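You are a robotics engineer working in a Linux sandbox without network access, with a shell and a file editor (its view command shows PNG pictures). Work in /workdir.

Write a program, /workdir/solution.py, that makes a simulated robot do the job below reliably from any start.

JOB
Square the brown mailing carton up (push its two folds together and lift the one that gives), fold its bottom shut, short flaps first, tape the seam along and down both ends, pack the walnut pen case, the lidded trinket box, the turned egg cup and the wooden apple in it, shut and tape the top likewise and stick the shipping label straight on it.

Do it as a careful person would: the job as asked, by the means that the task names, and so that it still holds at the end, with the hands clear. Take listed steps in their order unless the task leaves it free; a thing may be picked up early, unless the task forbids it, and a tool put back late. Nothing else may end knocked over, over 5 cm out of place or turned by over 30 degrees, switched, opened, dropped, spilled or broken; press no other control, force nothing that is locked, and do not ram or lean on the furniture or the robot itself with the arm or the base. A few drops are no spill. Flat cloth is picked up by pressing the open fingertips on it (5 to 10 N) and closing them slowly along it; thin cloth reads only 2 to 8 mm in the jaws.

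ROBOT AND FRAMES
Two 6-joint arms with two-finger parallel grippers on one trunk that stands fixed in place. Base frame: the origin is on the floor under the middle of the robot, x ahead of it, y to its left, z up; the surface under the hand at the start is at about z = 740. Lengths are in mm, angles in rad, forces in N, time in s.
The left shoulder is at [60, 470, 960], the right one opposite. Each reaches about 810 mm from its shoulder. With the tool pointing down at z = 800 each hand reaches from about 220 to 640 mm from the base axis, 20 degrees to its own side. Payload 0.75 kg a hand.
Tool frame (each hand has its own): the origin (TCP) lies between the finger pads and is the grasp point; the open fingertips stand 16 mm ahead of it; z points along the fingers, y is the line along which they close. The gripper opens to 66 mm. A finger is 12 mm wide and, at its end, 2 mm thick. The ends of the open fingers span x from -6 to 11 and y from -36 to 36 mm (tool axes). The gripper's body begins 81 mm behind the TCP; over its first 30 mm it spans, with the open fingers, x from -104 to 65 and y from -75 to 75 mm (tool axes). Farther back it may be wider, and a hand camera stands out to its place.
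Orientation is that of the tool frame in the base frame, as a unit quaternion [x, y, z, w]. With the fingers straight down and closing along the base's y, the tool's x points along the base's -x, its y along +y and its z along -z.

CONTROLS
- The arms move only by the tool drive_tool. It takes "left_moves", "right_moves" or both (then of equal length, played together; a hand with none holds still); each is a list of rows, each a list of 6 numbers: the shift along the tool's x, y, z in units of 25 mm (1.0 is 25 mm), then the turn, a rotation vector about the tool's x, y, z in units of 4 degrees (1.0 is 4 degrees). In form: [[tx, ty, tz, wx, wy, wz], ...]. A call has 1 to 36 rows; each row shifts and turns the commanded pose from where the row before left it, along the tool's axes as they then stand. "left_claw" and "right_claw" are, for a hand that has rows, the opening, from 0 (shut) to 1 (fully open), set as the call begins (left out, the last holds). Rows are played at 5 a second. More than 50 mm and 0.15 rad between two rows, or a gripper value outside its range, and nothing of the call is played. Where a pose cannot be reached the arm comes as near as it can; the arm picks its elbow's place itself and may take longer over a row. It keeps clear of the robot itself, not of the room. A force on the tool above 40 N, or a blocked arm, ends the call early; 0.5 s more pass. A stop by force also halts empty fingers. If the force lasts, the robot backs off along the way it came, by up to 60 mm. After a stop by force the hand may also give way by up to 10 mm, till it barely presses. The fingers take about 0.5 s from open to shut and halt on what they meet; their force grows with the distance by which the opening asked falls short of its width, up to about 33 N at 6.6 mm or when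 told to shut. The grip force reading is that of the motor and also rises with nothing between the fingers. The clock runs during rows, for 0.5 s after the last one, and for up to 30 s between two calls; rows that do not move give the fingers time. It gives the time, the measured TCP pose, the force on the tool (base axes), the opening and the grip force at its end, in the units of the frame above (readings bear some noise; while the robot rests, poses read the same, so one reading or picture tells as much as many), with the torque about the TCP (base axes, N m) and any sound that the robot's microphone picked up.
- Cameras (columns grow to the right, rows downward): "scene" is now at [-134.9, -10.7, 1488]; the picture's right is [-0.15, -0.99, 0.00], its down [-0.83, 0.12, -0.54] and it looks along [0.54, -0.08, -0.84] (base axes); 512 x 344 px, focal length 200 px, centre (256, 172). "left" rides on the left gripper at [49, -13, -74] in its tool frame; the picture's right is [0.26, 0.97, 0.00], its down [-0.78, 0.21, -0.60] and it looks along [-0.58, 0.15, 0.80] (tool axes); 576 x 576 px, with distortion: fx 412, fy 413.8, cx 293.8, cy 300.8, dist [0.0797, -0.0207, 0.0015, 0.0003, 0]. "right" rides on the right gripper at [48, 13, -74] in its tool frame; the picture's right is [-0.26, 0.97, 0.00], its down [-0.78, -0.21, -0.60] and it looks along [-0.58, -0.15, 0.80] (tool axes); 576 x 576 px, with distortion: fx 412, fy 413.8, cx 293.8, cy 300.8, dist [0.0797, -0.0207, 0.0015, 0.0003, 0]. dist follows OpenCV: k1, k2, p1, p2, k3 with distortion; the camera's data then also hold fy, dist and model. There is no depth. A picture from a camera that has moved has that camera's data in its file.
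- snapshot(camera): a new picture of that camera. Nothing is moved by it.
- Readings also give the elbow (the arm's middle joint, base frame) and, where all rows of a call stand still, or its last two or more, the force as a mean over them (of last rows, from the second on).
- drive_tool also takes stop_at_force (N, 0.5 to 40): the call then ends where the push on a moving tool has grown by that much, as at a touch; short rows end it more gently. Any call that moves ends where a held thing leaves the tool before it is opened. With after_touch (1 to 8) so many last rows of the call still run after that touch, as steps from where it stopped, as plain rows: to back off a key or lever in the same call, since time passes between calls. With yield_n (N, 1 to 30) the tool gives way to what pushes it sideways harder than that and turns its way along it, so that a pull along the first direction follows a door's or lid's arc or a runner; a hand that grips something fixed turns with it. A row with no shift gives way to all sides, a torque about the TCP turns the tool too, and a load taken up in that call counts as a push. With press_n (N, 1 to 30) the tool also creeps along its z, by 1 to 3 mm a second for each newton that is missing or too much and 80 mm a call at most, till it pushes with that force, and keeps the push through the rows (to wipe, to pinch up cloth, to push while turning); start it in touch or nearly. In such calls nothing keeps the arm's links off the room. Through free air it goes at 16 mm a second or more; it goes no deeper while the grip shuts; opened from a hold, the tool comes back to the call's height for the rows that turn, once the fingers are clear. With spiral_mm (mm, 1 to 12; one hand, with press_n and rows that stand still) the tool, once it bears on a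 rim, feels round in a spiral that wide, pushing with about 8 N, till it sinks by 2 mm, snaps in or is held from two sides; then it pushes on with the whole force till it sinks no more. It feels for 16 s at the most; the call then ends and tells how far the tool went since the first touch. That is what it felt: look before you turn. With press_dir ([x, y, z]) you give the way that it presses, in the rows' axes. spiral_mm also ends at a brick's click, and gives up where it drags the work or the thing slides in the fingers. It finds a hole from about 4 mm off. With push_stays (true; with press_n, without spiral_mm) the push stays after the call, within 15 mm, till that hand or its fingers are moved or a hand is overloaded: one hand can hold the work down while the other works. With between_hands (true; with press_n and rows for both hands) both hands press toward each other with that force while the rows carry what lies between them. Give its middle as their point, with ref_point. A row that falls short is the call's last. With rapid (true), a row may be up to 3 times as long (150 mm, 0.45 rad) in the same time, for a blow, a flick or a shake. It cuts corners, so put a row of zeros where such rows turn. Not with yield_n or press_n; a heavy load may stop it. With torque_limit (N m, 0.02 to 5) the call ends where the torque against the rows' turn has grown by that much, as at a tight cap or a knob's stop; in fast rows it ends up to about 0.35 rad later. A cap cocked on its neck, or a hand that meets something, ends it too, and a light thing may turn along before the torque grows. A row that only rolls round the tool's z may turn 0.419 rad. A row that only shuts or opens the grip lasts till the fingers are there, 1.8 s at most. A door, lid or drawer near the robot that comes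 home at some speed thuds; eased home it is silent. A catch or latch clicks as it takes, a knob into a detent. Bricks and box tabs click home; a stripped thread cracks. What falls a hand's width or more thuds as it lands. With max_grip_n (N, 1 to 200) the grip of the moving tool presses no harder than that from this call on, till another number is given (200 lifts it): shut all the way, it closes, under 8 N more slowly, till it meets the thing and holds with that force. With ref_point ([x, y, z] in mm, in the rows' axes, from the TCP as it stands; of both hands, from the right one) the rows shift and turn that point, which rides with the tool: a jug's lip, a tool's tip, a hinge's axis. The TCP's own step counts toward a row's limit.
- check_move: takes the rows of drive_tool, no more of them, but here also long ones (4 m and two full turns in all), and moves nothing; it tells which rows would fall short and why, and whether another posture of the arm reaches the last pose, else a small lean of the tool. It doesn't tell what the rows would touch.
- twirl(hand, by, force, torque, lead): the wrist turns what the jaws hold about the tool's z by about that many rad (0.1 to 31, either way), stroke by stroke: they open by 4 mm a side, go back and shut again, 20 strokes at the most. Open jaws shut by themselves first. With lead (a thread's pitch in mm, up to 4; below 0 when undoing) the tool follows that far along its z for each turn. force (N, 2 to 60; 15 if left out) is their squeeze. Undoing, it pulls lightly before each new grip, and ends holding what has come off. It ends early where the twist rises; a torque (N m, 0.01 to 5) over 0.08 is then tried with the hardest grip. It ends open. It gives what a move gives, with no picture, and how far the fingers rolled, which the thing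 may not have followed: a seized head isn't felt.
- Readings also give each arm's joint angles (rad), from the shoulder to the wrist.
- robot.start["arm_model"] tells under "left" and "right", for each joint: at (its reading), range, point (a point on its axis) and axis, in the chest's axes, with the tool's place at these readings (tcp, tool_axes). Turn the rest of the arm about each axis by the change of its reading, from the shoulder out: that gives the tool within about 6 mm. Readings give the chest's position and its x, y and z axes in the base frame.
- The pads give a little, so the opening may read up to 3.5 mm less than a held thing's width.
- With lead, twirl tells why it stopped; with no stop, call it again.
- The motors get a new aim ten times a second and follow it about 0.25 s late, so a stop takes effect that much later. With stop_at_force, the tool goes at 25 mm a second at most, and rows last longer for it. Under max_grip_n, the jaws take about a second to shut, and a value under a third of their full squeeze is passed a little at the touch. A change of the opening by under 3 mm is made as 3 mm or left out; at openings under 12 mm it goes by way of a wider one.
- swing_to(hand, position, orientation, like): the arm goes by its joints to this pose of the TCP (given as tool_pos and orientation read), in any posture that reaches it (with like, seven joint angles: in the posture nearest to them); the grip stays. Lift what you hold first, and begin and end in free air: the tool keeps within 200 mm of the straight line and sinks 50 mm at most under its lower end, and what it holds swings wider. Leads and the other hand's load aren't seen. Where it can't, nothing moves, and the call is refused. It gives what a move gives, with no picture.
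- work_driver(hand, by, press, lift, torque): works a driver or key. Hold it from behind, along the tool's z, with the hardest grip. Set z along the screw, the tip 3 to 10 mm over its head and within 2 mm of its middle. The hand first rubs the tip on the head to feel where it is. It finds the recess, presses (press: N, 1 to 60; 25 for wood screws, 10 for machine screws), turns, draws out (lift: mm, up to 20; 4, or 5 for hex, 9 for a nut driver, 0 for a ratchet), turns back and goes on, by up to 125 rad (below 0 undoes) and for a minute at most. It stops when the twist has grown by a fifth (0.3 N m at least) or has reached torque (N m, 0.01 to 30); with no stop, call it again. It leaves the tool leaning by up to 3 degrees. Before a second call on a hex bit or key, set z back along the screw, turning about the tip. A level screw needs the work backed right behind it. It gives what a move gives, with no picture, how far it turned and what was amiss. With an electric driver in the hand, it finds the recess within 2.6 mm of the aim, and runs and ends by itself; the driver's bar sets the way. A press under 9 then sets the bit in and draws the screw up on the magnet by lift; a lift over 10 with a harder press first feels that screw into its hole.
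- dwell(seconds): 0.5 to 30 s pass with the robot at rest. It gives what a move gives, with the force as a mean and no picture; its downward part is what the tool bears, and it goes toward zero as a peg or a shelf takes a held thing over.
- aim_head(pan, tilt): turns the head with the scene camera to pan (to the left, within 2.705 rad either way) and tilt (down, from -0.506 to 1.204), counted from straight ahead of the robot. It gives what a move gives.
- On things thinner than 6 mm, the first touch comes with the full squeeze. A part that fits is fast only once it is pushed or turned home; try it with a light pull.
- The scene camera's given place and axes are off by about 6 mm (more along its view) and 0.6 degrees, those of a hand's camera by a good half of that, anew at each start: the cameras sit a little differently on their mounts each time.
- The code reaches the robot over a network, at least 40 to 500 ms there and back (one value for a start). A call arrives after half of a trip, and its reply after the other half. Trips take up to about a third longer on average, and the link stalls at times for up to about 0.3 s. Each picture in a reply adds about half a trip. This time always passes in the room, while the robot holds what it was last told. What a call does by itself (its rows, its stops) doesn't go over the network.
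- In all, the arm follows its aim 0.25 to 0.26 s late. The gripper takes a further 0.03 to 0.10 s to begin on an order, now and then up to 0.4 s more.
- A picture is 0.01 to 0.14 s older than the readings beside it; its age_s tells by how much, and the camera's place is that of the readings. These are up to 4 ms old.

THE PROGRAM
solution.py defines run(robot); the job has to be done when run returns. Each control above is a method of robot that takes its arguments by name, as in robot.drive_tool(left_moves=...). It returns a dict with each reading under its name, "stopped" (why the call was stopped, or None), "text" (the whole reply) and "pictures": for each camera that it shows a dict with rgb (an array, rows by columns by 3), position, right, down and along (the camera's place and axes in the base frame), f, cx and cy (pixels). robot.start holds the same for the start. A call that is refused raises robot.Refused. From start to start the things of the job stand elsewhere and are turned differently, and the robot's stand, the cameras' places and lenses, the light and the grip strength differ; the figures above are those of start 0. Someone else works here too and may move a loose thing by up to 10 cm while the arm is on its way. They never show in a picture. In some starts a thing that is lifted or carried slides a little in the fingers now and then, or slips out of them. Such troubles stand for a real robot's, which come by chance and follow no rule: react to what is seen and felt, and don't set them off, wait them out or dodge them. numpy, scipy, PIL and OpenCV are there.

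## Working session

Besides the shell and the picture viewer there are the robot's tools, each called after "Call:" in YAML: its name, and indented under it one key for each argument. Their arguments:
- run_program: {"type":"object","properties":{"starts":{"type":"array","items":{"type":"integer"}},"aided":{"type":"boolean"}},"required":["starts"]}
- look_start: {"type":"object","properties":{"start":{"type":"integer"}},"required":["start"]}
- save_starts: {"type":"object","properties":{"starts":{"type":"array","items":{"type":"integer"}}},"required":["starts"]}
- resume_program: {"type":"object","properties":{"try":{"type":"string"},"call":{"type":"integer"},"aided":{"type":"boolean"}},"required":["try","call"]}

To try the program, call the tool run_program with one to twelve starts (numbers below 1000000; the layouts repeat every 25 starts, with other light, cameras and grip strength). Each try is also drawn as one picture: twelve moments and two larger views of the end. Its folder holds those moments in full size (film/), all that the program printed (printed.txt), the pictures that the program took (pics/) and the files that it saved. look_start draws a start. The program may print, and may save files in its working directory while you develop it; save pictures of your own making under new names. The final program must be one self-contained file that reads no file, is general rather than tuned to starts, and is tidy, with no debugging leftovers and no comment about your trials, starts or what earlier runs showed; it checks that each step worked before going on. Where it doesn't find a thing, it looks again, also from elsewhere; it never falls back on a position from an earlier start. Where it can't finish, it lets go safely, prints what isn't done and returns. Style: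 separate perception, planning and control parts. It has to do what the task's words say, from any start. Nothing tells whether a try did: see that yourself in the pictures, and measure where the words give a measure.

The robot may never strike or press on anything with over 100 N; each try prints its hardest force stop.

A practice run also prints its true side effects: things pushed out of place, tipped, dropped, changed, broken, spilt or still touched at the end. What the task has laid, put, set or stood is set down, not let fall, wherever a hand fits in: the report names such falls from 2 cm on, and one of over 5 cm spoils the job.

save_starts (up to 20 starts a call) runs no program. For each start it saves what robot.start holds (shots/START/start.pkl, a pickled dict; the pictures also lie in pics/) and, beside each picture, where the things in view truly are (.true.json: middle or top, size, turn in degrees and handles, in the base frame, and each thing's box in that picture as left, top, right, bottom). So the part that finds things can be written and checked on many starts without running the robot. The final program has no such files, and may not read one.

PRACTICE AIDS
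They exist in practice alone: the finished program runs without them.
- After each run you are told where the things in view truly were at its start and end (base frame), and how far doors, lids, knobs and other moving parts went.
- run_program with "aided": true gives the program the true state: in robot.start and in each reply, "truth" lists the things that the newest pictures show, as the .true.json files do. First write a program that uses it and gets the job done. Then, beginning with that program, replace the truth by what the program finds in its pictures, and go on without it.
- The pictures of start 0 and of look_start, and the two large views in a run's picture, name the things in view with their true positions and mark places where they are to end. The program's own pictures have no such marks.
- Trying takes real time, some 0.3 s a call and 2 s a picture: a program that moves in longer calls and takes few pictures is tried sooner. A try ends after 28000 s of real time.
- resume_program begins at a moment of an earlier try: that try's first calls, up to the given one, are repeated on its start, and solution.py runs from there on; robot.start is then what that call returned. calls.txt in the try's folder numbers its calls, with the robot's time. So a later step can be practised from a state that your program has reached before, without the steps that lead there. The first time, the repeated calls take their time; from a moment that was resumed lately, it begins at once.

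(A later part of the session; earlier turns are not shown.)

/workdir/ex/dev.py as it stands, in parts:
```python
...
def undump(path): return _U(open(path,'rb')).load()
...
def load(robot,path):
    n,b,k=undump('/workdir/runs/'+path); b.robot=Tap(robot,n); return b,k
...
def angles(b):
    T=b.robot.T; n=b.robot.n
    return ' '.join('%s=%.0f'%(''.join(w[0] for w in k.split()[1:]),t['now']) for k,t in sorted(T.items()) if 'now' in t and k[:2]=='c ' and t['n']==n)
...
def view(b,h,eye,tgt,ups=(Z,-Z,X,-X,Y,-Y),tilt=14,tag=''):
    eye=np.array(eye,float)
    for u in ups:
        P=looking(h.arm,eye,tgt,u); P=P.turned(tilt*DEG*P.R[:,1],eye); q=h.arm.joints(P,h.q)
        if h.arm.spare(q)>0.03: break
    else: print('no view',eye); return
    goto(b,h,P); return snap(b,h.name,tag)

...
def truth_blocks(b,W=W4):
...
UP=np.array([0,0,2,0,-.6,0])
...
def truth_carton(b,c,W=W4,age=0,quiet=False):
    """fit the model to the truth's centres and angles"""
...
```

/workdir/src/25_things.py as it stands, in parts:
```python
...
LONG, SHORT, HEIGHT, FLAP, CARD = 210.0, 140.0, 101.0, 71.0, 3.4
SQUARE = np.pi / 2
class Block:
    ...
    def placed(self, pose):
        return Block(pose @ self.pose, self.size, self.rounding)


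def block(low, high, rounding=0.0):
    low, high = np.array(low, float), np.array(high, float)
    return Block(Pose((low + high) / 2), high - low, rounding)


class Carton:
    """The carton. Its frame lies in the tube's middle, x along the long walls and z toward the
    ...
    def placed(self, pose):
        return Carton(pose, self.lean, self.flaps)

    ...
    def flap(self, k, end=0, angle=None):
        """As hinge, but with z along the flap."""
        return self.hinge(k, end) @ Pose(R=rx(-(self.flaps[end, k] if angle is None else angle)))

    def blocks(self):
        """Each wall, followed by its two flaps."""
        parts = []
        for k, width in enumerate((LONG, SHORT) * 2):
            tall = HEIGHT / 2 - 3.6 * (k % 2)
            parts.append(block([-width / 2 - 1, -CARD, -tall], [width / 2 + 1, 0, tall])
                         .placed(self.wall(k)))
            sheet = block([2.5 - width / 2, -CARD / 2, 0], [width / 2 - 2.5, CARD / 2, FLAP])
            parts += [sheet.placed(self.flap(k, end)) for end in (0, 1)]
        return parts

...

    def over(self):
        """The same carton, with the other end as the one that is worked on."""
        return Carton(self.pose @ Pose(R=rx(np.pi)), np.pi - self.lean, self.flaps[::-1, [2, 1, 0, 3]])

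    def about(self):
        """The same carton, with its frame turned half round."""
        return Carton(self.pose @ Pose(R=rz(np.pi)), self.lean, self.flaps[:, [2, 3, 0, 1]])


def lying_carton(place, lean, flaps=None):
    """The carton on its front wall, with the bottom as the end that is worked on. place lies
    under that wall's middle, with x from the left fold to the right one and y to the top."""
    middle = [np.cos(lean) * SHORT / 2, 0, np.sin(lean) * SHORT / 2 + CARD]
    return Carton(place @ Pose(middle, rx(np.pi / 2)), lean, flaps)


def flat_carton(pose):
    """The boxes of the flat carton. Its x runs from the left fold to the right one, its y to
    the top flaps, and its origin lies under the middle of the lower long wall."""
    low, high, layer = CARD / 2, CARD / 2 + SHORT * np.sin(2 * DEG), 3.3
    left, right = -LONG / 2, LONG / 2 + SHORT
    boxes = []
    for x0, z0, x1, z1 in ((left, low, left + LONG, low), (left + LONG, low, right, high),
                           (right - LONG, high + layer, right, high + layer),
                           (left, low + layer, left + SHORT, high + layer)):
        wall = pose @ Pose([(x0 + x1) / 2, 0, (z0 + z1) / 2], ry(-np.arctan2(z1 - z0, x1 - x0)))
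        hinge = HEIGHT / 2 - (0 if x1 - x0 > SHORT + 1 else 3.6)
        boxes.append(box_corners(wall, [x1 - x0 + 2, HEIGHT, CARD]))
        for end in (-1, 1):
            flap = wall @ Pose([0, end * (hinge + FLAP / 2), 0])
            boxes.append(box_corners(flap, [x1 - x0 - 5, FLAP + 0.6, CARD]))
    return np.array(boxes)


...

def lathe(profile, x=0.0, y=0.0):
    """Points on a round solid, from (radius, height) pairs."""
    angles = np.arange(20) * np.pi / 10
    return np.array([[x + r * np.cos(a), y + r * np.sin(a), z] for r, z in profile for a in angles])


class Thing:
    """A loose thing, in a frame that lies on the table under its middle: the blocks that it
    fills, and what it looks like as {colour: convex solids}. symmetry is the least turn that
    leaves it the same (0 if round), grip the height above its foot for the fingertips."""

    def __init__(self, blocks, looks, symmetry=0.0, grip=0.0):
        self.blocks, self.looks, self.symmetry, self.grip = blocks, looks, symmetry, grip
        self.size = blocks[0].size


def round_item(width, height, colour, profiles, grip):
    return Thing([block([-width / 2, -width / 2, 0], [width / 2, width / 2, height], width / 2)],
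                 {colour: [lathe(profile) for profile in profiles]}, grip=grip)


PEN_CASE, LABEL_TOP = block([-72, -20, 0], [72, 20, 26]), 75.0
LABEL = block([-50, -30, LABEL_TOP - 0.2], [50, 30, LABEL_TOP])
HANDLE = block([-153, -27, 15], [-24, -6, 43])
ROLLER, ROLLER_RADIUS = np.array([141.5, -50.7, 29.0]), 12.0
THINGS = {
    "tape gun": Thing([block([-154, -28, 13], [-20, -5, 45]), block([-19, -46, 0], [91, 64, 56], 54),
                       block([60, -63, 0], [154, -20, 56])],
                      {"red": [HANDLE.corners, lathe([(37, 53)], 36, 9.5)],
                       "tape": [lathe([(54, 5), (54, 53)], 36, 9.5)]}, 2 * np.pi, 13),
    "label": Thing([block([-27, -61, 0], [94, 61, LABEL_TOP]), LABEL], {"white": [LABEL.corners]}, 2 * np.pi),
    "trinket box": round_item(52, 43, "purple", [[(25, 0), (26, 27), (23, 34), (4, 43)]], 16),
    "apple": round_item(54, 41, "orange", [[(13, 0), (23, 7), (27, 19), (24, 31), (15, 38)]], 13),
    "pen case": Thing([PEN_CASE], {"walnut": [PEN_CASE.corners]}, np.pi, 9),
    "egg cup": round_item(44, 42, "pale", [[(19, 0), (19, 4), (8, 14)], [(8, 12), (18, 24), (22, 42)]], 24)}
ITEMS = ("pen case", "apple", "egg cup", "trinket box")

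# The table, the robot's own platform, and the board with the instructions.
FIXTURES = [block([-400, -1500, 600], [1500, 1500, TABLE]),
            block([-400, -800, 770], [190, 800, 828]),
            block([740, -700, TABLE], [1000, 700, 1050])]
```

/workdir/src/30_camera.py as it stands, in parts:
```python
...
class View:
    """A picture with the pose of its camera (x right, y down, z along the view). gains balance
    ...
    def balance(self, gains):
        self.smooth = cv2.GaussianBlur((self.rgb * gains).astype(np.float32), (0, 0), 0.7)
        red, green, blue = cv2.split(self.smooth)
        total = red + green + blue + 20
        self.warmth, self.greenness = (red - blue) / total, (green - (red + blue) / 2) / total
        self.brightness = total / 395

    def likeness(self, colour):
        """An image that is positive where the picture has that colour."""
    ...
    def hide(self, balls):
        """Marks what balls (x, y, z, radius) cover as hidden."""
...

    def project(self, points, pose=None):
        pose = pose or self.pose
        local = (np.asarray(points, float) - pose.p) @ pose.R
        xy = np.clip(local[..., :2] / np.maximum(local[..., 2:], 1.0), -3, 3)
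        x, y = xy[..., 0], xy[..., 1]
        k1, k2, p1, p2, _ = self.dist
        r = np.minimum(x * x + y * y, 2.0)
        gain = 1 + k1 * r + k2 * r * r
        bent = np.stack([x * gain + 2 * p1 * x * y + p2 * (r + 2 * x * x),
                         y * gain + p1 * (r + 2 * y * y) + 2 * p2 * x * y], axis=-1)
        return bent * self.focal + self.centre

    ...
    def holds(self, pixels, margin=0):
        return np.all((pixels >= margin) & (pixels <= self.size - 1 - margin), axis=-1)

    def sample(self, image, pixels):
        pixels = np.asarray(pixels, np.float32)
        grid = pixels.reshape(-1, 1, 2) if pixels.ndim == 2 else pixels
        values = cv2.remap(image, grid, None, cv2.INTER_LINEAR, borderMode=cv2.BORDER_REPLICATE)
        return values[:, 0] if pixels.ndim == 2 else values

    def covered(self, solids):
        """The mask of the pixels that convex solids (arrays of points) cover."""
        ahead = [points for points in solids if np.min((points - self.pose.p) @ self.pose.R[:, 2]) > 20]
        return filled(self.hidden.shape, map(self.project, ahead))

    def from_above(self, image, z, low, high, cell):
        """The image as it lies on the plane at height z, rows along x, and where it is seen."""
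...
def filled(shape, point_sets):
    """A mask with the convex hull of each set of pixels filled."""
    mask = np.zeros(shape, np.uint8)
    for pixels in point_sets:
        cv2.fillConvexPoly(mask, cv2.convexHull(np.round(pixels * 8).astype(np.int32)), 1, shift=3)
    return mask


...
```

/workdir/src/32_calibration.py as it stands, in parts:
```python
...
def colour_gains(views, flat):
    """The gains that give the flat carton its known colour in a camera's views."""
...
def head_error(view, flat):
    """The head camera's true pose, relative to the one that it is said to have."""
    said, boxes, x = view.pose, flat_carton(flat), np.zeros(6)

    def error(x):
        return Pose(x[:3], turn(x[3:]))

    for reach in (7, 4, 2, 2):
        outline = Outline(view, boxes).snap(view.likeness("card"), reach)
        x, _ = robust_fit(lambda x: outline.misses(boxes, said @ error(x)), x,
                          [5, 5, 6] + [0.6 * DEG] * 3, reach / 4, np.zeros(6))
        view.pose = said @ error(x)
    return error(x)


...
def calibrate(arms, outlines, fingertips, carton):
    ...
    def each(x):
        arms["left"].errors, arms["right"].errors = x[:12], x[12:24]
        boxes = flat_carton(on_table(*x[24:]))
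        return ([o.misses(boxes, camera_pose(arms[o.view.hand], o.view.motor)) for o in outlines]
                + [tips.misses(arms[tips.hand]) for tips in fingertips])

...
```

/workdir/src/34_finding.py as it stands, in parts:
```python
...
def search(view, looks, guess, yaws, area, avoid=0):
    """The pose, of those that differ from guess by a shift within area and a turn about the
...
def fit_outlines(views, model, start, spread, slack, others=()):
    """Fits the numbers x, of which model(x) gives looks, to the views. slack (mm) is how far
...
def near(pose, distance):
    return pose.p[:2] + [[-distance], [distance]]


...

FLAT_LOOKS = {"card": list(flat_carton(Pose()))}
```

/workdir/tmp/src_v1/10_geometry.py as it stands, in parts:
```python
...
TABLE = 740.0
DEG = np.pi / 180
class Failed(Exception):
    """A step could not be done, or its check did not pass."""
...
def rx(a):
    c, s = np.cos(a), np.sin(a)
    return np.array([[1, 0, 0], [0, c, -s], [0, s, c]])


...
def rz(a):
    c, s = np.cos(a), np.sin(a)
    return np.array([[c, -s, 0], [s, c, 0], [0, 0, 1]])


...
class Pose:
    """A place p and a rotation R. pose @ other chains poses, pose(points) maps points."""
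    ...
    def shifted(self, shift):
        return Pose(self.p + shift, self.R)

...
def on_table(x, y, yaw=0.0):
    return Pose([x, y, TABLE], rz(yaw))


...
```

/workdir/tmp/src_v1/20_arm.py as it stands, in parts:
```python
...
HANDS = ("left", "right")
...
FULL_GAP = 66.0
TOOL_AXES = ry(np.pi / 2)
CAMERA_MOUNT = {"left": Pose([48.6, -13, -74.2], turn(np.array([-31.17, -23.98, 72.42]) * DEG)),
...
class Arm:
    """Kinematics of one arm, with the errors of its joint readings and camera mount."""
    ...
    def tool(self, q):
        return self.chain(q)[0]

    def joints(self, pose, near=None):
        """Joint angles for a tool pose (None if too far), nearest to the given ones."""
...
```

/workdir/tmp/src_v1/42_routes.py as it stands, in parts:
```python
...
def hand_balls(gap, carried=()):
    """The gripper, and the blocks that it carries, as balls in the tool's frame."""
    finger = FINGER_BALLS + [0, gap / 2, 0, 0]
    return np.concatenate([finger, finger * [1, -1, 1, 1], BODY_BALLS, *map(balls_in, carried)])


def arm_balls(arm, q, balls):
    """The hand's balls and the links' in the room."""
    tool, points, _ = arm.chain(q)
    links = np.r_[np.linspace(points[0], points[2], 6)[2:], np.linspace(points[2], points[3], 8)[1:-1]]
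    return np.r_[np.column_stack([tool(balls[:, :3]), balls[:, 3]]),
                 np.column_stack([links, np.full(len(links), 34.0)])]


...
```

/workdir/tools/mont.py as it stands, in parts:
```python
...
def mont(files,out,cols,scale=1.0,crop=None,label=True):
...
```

View /workdir/tmp/m.png

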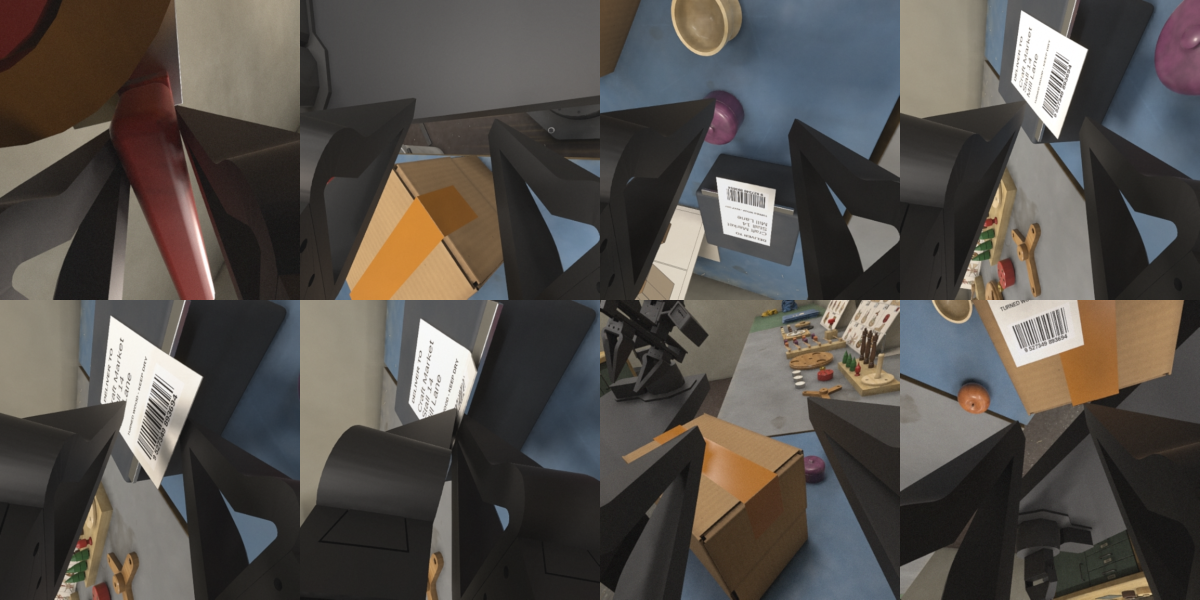

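```bash
cd /workdir && python3 - <<'E'
import re
p='src/25_things.py'; s=open(p).read()
a=s.index('    def blocks(self):'); b=s.index('    def over(self):')
s=s[:a]+'''    def blocks(self, without=()):
        """The walls and flaps, without the given flaps of the end that is worked on."""
        parts = []
        for k, width in enumerate((LONG, SHORT) * 2):
            tall = HEIGHT / 2 - 3.6 * (k % 2)
            wall = block([-width / 2 - 1, -CARD, -tall], [width / 2 + 1, 0, tall])
            sheet = block([2.5 - width / 2, -CARD / 2, 0], [width / 2 - 2.5, CARD / 2, FLAP + 0.3])
            parts.append(wall.placed(self.wall(k)))
            parts += [sheet.placed(self.flap(k, end)) for end in (0, 1) if end or k not in without]
        return parts

    def boxes(self, without=()):
        return np.array([part.corners for part in self.blocks(without)])

    def resting(self):
        """The carton moved up or down onto the table."""
        low = self.boxes(without=range(4))[..., 2].min()
        return self.placed(self.pose.shifted(Z * (TABLE - low)))

    def folded(self, degrees):
        """The carton with the flaps of the end that is worked on at these angles."""
        return Carton(self.pose, self.lean, [np.ones(4) * degrees * DEG, self.flaps[1]])

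    @property
    def place(self):
        """Where a lying carton lies, as lying_carton takes it."""
        return on_table(*self.wall(0).p[:2], self.pose.yaw)

'''+s[b:]
a=s.index('    def about(self):'); b=s.index('def lying_carton')
s=s[:a].rstrip()+'\n\n\n'+s[b:]
s=s.replace('def lying_carton(place, lean, flaps=None):','def lying_carton(place, lean):').replace('rx(np.pi / 2)), lean, flaps)','rx(np.pi / 2)), lean)')
a=s.index('def flat_carton(pose):'); b=s.index('def lathe')
s=s[:a]+'''FLAT_LEAN = 2 * DEG
FLAT_BOXES = lying_carton(Pose(), FLAT_LEAN).boxes()
FLAT_MIDDLE = np.array([SHORT / 2, 0, 5])
LID, FLOOR, END = HEIGHT / 2 + CARD / 2, 1.5 * CARD - HEIGHT / 2, LONG / 2 + CARD    # of the shut carton


'''+s[b:]
a=s.index('class Thing:'); 
s=s[:a]+'''class Thing:
    """A loose thing, in a frame that lies on the table under its middle: the blocks that it
    fills, and what it looks like as {colour: convex solids}. symmetry is the least turn that
    leaves it the same (0 if round). It is gripped along its y, where it is width wide, at
    height hold and depth behind the fingertips."""

    def __init__(self, blocks, looks, symmetry=0.0, width=0.0, hold=0.0, depth=0.0):
        self.blocks, self.looks, self.symmetry = blocks, looks, symmetry
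        self.width, self.hold, self.depth = width, hold, depth

    def blocks_at(self, pose):
        return [part.placed(pose) for part in self.blocks]


def round_item(width, height, colour, profiles, hold, depth):
    return Thing([block([-width / 2, -width / 2, 0], [width / 2, width / 2, height], width / 2)],
                 {colour: [lathe(profile) for profile in profiles]}, 0.0, width, hold, depth)


PEN_CASE = block([-72, -20, 0], [72, 20, 26])
LABEL, FEEDER_TOP = block([-50, -30, -0.2], [50, 30, 0]), 75.0
HANDLE = block([-153, -27, 15], [-24, -6, 43])
ROLLER, ROLLER_RADIUS = np.array([141.5, -50.7, 29.0]), 12.0
THINGS = {
    "tape gun": Thing([block([-154, -28, 13], [-20, -5, 45]), block([-19, -46, 0], [91, 64, 56], 54),
                       block([60, -63, 0], [154, -20, 56])],
                      {"red": [HANDLE.corners, lathe([(37, 53)], 36, 9.5)],
                       "tape": [lathe([(54, 5), (54, 53)], 36, 9.5)]}, 2 * np.pi, 21),
    "label": Thing([block([-27, -61, 0], [94, 61, FEEDER_TOP]), LABEL.placed(Pose(Z * FEEDER_TOP))],
                   {"white": [LABEL.corners + Z * FEEDER_TOP]}, 2 * np.pi),
    "trinket box": round_item(52, 43, "purple", [[(25, 0), (26, 27), (23, 34), (4, 43)]], 22, 9),
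    "apple": round_item(54, 41, "orange", [[(13, 0), (23, 7), (27, 19), (24, 31), (15, 38)]], 19, 8),
    "pen case": Thing([PEN_CASE], {"walnut": [PEN_CASE.corners]}, np.pi, 40, 17, 9),
    "egg cup": round_item(44, 42, "pale", [[(19, 0), (19, 4), (8, 14)], [(8, 12), (18, 24), (22, 42)]], 39, 13)}
ITEMS = ("pen case", "trinket box", "egg cup", "apple")
GUN = THINGS["tape gun"]

TABLE_TOP = block([-400, -1500, 600], [1500, 1500, TABLE])
PLATFORM = block([-400, -800, 770], [186, 800, 826])      # what the robot's shoulders stand on
BACKDROP = block([740, -700, TABLE], [1000, 700, 1050])
'''
open(p,'w').write(s)

p='src/30_camera.py'; s=open(p).read()
s=s.replace('''    def project(self, points, pose=None):''','''    def hide_fingers(self, tool, gap):
        """Marks the fingers of the hand that carries the camera as hidden."""
        for side in (-1, 1):
            pixels = self.project(tool((FINGER + Y * gap / 2) * [1, side, 1]))
            self.hidden |= filled(self.hidden.shape, [pixels])

    def project(self, points, pose=None):''')
open(p,'w').write(s)
p='src/20_arm.py'; s=open(p).read()
s=s.replace('''TOOL_AXES =''','''FINGER = np.array([[x, y, z] for z, xs, ys in ((18, (-3, 11), (-2, 4)), (-20, (-16, 24), (0, 21)),
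                                               (-50, (-34, 40), (2, 40))) for x in xs for y in ys], float)
TOOL_AXES =''')
open(p,'w').write(s)
p='src/32_calibration.py'; s=open(p).read()
s=s.replace('flat_carton(flat)','flat(FLAT_BOXES)').replace('flat_carton(on_table(*x[24:]))','on_table(*x[24:])(FLAT_BOXES)')
open(p,'w').write(s)

p='src/34_finding.py'; s=open(p).read()
a=s.index('FLAT_LOOKS')
s=s[:a]+'''def fit_carton(views, carton, others=(), slack=14.0, loose=()):
    """The carton as the views show it, near the given one, or None. Of its flaps, the loose
    ones may stand at other angles."""

    def changed(x):
        flaps = carton.flaps.copy()
        flaps[0, list(loose)] = x[4:]
        return Carton(Pose([*x[:2], carton.pose.p[2]], rz(x[2]) @ carton.pose.R), x[3], flaps).resting()

    start = np.r_[carton.pose.p[:2], 0, carton.lean, carton.flaps[0, list(loose)]]
    spread = [slack, slack, 0.15, 0.2 if carton.lean > 2 * FLAT_LEAN else 1e-6] + [0.3] * len(loose)
    x, error, found = fit_outlines(views, lambda x: {"card": list(changed(x).boxes())}, start, spread,
                                   slack, others)
    return changed(x) if found > 0.55 and max(error[:2]) < 4 else None


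def find_carton(view, carton, others=()):
    """The carton, shaped and resting like the given one but up to a hand's length from it."""
    looks = {"card": list(carton.placed(Pose()).boxes())}
    pose, match = search(view, looks, carton.pose, np.arange(-8, 9) * 5 * DEG, near(carton.pose, 150),
                         view.covered(others))
    return carton.placed(pose) if match > 0.4 else None


def find_table(view):
    """The corners (x, y) of the blue table top."""
    low, cell = np.array([100.0, -1000.0]), 8.0
    layer, seen = view.from_above(view.likeness("table"), TABLE, low, [900, 700], cell)
    blue = cv2.morphologyEx(((layer > 0) & seen).astype(np.uint8), cv2.MORPH_OPEN, np.ones((3, 3)))
    count, labels, stats, _ = cv2.connectedComponentsWithStats(blue)
    large = [k for k in range(1, count) if stats[k, cv2.CC_STAT_AREA] > 0.15 * stats[1:, cv2.CC_STAT_AREA].max()]
    if not large:
        raise Failed("the table isn't to be seen")
    return cv2.boxPoints(cv2.minAreaRect((low + cell * np.argwhere(np.isin(labels, large))).astype(np.float32)))


def taped_share(view, carton, points):
    """The share of those points on the carton's seam that the view shows to be more orange than
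    the card on both sides, or None if it shows too few of them."""
    pixels = view.project(carton.pose(np.array(points)[:, None] + np.outer([-9, 9, -46, 46], Y)))
    seen = np.all(view.holds(pixels) & (view.sample(view.hidden, pixels) == 0), axis=1)
    warmth = view.sample(view.warmth, pixels)[seen]
    if seen.mean() < 0.5:
        return None
    return np.mean(warmth[:, :2].min(axis=1) > warmth[:, 2:].mean(axis=1) + 0.03)
'''
open(p,'w').write(s)
E
cat > tools/tc.py <<'E'
"""test carton tracking on saved start-4 pictures"""
import glob,pickle,os,sys,time
for f in sorted(glob.glob('/workdir/src/[1-3]*.py'))+['/workdir/tmp/src_v1/42_routes.py','/workdir/src/50_control.py']: exec(open(f).read())
exec(open('/workdir/ex/dev.py').read().split('LOG=[]')[0])
sys.path.append('/workdir/tools'); from mont import mont
def lv(f):
    d=undump(f); d['rgb']=cv2.imread(f[:-3]+'png')[...,::-1]; v=View(d,d['hand'],d['motor'])
    for n in HANDS:
        a=Arm(n); q=a.joints(d['tools'][n],UP if '04' in f and 214<d['n']<275 and n=='right' else None)
        if n==v.hand: v.hide_fingers(d['tools'][n],d['gaps'][n])
        else: v.hide(arm_balls(a,q,hand_balls(d['gaps'][n])))
    return v,d
flat=on_table(412.5,-147.6,-89.28*DEG)
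st=pickle.load(open('/workdir/shots/4/start.pkl','rb')); v=View(st['pictures']['scene'])
for h in HANDS: v.hide(arm_balls(Arm(h),np.delete(st[h+'_joint angles'],2),hand_balls(66)))
G=colour_gains([v],flat); v.balance(G); E=head_error(v,flat); print(G,E.p,find_table(v).tolist())
ims=[]; rng=np.random.default_rng(0)
class B: pass
for f in sorted(glob.glob('/workdir/runs/04[1478]*/v/*scene.pkl')+glob.glob('/workdir/runs/050*/v/*scene.pkl')+glob.glob('/workdir/runs/030*/v/*scene.pkl')):
    v,d=lv(f); v.balance(G); v.pose=v.pose@E; b=B(); b.robot=B(); b.robot.T=d['T']; b.robot.n=d['n']; b.right=B(); b.up=-1 if '050' in f and d['n']>305 else 1
    c=truth_carton(b,Carton(Pose(),flaps=[[0]*4,[SQUARE*(b.up<0)]*4]),age=30,quiet=True)
    if np.abs(c.pose.R[2]).max()<.99: continue
    others=[p.corners for p in truth_blocks(b)]
    g=Carton(Pose(c.pose.p+rng.normal(size=3)*[5,5,0],rz(rng.normal()*3*DEG)@c.pose.R),c.lean+rng.normal()*4*DEG,c.flaps+[rng.normal(size=4)*5*DEG,[0]*4]); t=time.time()
    r=fit_carton([v],g,others,loose=range(4))
    print(f[14:17],d['n'],np.round(c.flaps[0]/DEG),None if r is None else (r.pose.p-c.pose.p,round((r.pose.yaw-c.pose.yaw)/DEG,1),round((r.lean-c.lean)/DEG,1),np.round((r.flaps-c.flaps)[0]/DEG)),'%.1fs'%(time.time()-t))
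for f in ('044_start4/v/215_right','048_start4/v/285_left','048_start4/v/294_left','048_start4/v/287_right'):
    v,d=lv('/workdir/runs/'+f+'.pkl'); im=v.rgb[...,::-1].copy(); im[v.hidden>0,1]+=50; ims.append(im)
    if '28' in f:
        b=B(); b.robot=B(); b.robot.T=d['T']; b.robot.n=d['n']; c=truth_carton(b,Carton(Pose()),age=30,quiet=True)
        print([taped_share(v,c,p) for p in ([[x,0,LID] for x in range(-95,96,10)],[[END,0,z] for z in range(10,46,5)],[[-END,0,z] for z in range(10,46,5)])])
mont(ims,'/workdir/tmp/m.png',4,.4)
E
python3 tools/tc.py 2>&1 | sed 's/array//g; s/np.float64//g'
```

```text
Traceback (most recent call last):
  File "/workdir/tools/tc.py", line 4, in <module>
    exec(open('/workdir/ex/dev.py').read().split('LOG=[]')[0])
    ~~~~^^^^^^^^^^^^^^^^^^^^^^^^^^^^^^^^^^^^^^^^^^^^^^^^^^^^^^
  File "<string>", line 68, in <module>
NameError: name 'pointing' is not defined
```

```bash
cd /workdir && cp ex/dev.py ex/dev_old.py && sed -i "s#\['/workdir/tmp/src_v1/42_routes.py',#['/workdir/src/40_paths.py','/workdir/src/42_routes.py',#; s#ex/dev.py#ex/dev_old.py#" tools/tc.py && python3 tools/tc.py 2>&1 | sed 's/array//g; s/np.float64//g'
```

```text
[0.9 0.9 0.9] [0.4 0.8 3.1] [[252.0, -680.0], [892.0, -680.0], [892.0, 200.0], [252.0, 200.0]]
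030 63 [0. 0. 0. 0.] (([-0.7,  2. ,  0.2]), (-0.7), (-0.5), ([-2.,  3.,  1.,  3.])) 0.1s
030 65 [0. 0. 0. 0.] (([-2. ,  2.7,  0.9]), (-0.9), (-0.0), ([ 0.,  3., -1.,  3.])) 0.1s
030 68 [0. 0. 1. 0.] (([-1. ,  1.9,  0. ]), (-0.8), (-0.3), ([-1.,  3.,  1.,  4.])) 0.1s
030 71 [0. 0. 1. 0.] (([ 1.9, -1.8, -0.9]), (-0.4), (1.5), ([-5.,  7.,  1., -1.])) 0.1s
030 73 [0. 2. 1. 0.] (([-3.1,  3.3, -0.2]), (0.0), (0.4), ([ 4.,  2., -0.,  3.])) 0.1s
030 76 [0. 2. 1. 0.] (([-2. ,  7.5,  0.3]), (-0.3), (-0.8), ([ 1., -1., -0.,  6.])) 0.1s
030 78 [0. 2. 1. 0.] (([-1.8,  3.2, -0.2]), (0.5), (0.1), ([ 1.,  2., -5.,  4.])) 0.1s
030 88 [0. 2. 1. 0.] (([-1. ,  2.4,  0.1]), (0.0), (-0.1), ([-0.,  2., -3.,  3.])) 0.1s
030 90 [0. 1. 2. 0.] (([-10.5,   3.7,   2.9]), (-1.5), (1.3), ([3., 7., 7., 3.])) 0.1s
030 92 [0. 1. 2. 0.] (([-13. ,   3.5,   2.3]), (-1.3), (1.5), ([ 7., 11., -4.,  4.])) 0.1s
030 94 [0. 1. 1. 0.] (([-11.3,   3.1,   1.1]), (-0.8), (2.1), ([  6.,   3., -10.,   1.])) 0.1s
030 97 [0. 1. 1. 0.] (([-5. ,  8.3, -2.7]), (0.5), (-3.9), ([ 2.,  3., -7.,  8.])) 0.1s
041 125 [ 1. 93.  1. 93.] (([-0.8,  1.9,  0.7]), (0.2), (-3.9), ([-2.,  3., -3.,  7.])) 0.1s
041 133 [ 1. 99.  1. 97.] (([-1.1,  2.1,  0.5]), (-0.1), (-4.5), ([-2., -7., -3., -4.])) 0.1s
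041 135 [ 1. 99.  1. 97.] (([-1.9,  0.6,  0.6]), (-1.2), (-8.5), ([-1.,  2.,  1., -0.])) 0.1s
041 151 [ 1. 99. 63. 98.] (([-1.6,  2.3,  0.6]), (-0.7), (-4.8), ([-1.,  3.,  2.,  2.])) 0.1s
041 153 [ 2. 89. 63. 87.] (([-3. ,  2. ,  0.5]), (-1.6), (-4.8), ([-2.,  0.,  0., -9.])) 0.1s
041 162 [ 4. 89. 62. 87.] (([-0.4,  1.4,  0.4]), (-0.2), (0.2), ([-6., -8.,  4., -1.])) 0.1s
041 175 [90. 90. 62. 90.] (([-0. ,  1.8,  0.4]), (0.6), (-3.1), ([-9.,  9.,  5.,  5.])) 0.1s
044 170 [90. 90. 63. 90.] (([-0. ,  2.3,  0.4]), (0.8), (-1.7), ([ -7.,   5., -10.,  -1.])) 0.1s
044 175 [51. 89. 37. 88.] (([ 0.4, -0.8,  1.1]), (0.4), (-0.7), ([  3., -12.,  14.,   2.])) 0.1s
044 190 [49. 87. 47. 87.] (([-1. ,  1. ,  1.4]), (0.1), (-0.9), ([-1.,  7., -0., -3.])) 0.1s
044 201 [90. 90. 90. 90.] (([0.3, 1.8, 0.8]), (0.3), (-1.5), ([-3.,  3., -2.,  1.])) 0.1s
044 218 [90. 90. 90. 90.] (([0.9, 1.6, 0.7]), (0.4), (-0.9), ([-6.,  3., -1.,  3.])) 0.1s
044 221 [90. 90. 90. 90.] (([0.6, 1.6, 0.7]), (0.4), (-1.0), ([-12.,  -3.,   3.,  -3.])) 0.1s
044 225 [90. 90. 90. 90.] (([-0.5,  2.2,  0.7]), (-0.0), (-2.1), ([-7., -7.,  6.,  8.])) 0.1s
047 233 [90. 90. 90. 90.] (([-0.3,  2.1,  0.6]), (-0.0), (-2.0), ([-3.,  7., -2.,  4.])) 0.1s
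047 236 [90. 90. 90. 90.] (([-0.1,  2. ,  0.6]), (-0.1), (-1.7), ([-1., -6.,  1., -0.])) 0.1s
047 257 [90. 90. 90. 90.] (([0.9, 1.7, 0.6]), (0.0), (-1.5), ([-8., -8., 12., -4.])) 0.1s
047 265 [90. 90. 90. 90.] (([ 3.1, -1.4,  0.6]), (0.3), (-5.9), ([-9., -3., -8., -4.])) 0.1s
047 268 [90. 90. 90. 90.] (([ 4.1, -1. ,  0.6]), (-0.6), (-6.0), ([-9., -2., -4., -6.])) 0.1s
048 283 [90. 90. 90. 90.] (([0.5, 1.8, 0.6]), (0.2), (-1.5), ([-8., -8., -5., -5.])) 0.1s
048 304 [90. 90. 90. 90.] (([0.4, 2. , 0.7]), (0.2), (-0.5), ([ -7., -10.,   3.,  -1.])) 0.1s
050 291 [90.  0. 90. 90.] (([0.4, 1.8, 0.6]), (0.3), (-1.7), ([  3., -10.,   0.,  -0.])) 0.1s
050 300 [90.  0. 90. 90.] None 0.1s
050 302 [90.  0. 90. 90.] (([ 0.6,  1.2, -0.3]), (-0.4), (0.7), ([ 3., -1., -6., -7.])) 0.1s
050 309 [1. 0. 1. 1.] (([-0.1,  2.6, -2.1]), (0.1), (-0.1), ([-9.,  2., -6.,  3.])) 0.1s
050 310 [1. 0. 1. 1.] (([-0.3,  2.6, -2.1]), (0.3), (-0.1), ([-9.,  2., -5.,  2.])) 0.1s
050 326 [1. 0. 1. 1.] None 0.1s
050 339 [-37.   0. -52.   1.] (([-1. ,  3.1,  0.1]), (0.3), (-1.7), ([-5.,  2., -1.,  5.])) 0.1s
050 348 [-102.    0. -100.    1.] (([-2.3,  2.1,  0. ]), (0.9), (-1.6), ([ -8.,   2.,   1., -14.])) 0.1s
050 350 [-55.   0. -54.   1.] (([-0.8,  3.1, -0. ]), (-0.3), (-0.9), ([-2.,  1., -1., -4.])) 0.1s
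050 352 [-55.   0. -54.   1.] (([-0.8,  3.2, -0. ]), (-0.5), (-1.2), ([ -2.,   1.,  -3., -14.])) 0.1s
050 369 [-23.   0. -22.   1.] (([-0.8,  2.9, -0.1]), (0.3), (-1.5), ([-1.,  2.,  2., -6.])) 0.1s
050 376 [10.  0. 11.  1.] (([-1.5,  3. ,  0.1]), (0.1), (-2.6), ([ 1.,  1.,  4., -7.])) 0.1s
050 380 [-8.  0. -8.  1.] (([-1.7,  2.9,  0.4]), (0.4), (-2.1), ([ 4.,  3.,  2., -2.])) 0.1s
[None, None, (1.0)]
[None, (0.875), None]
```

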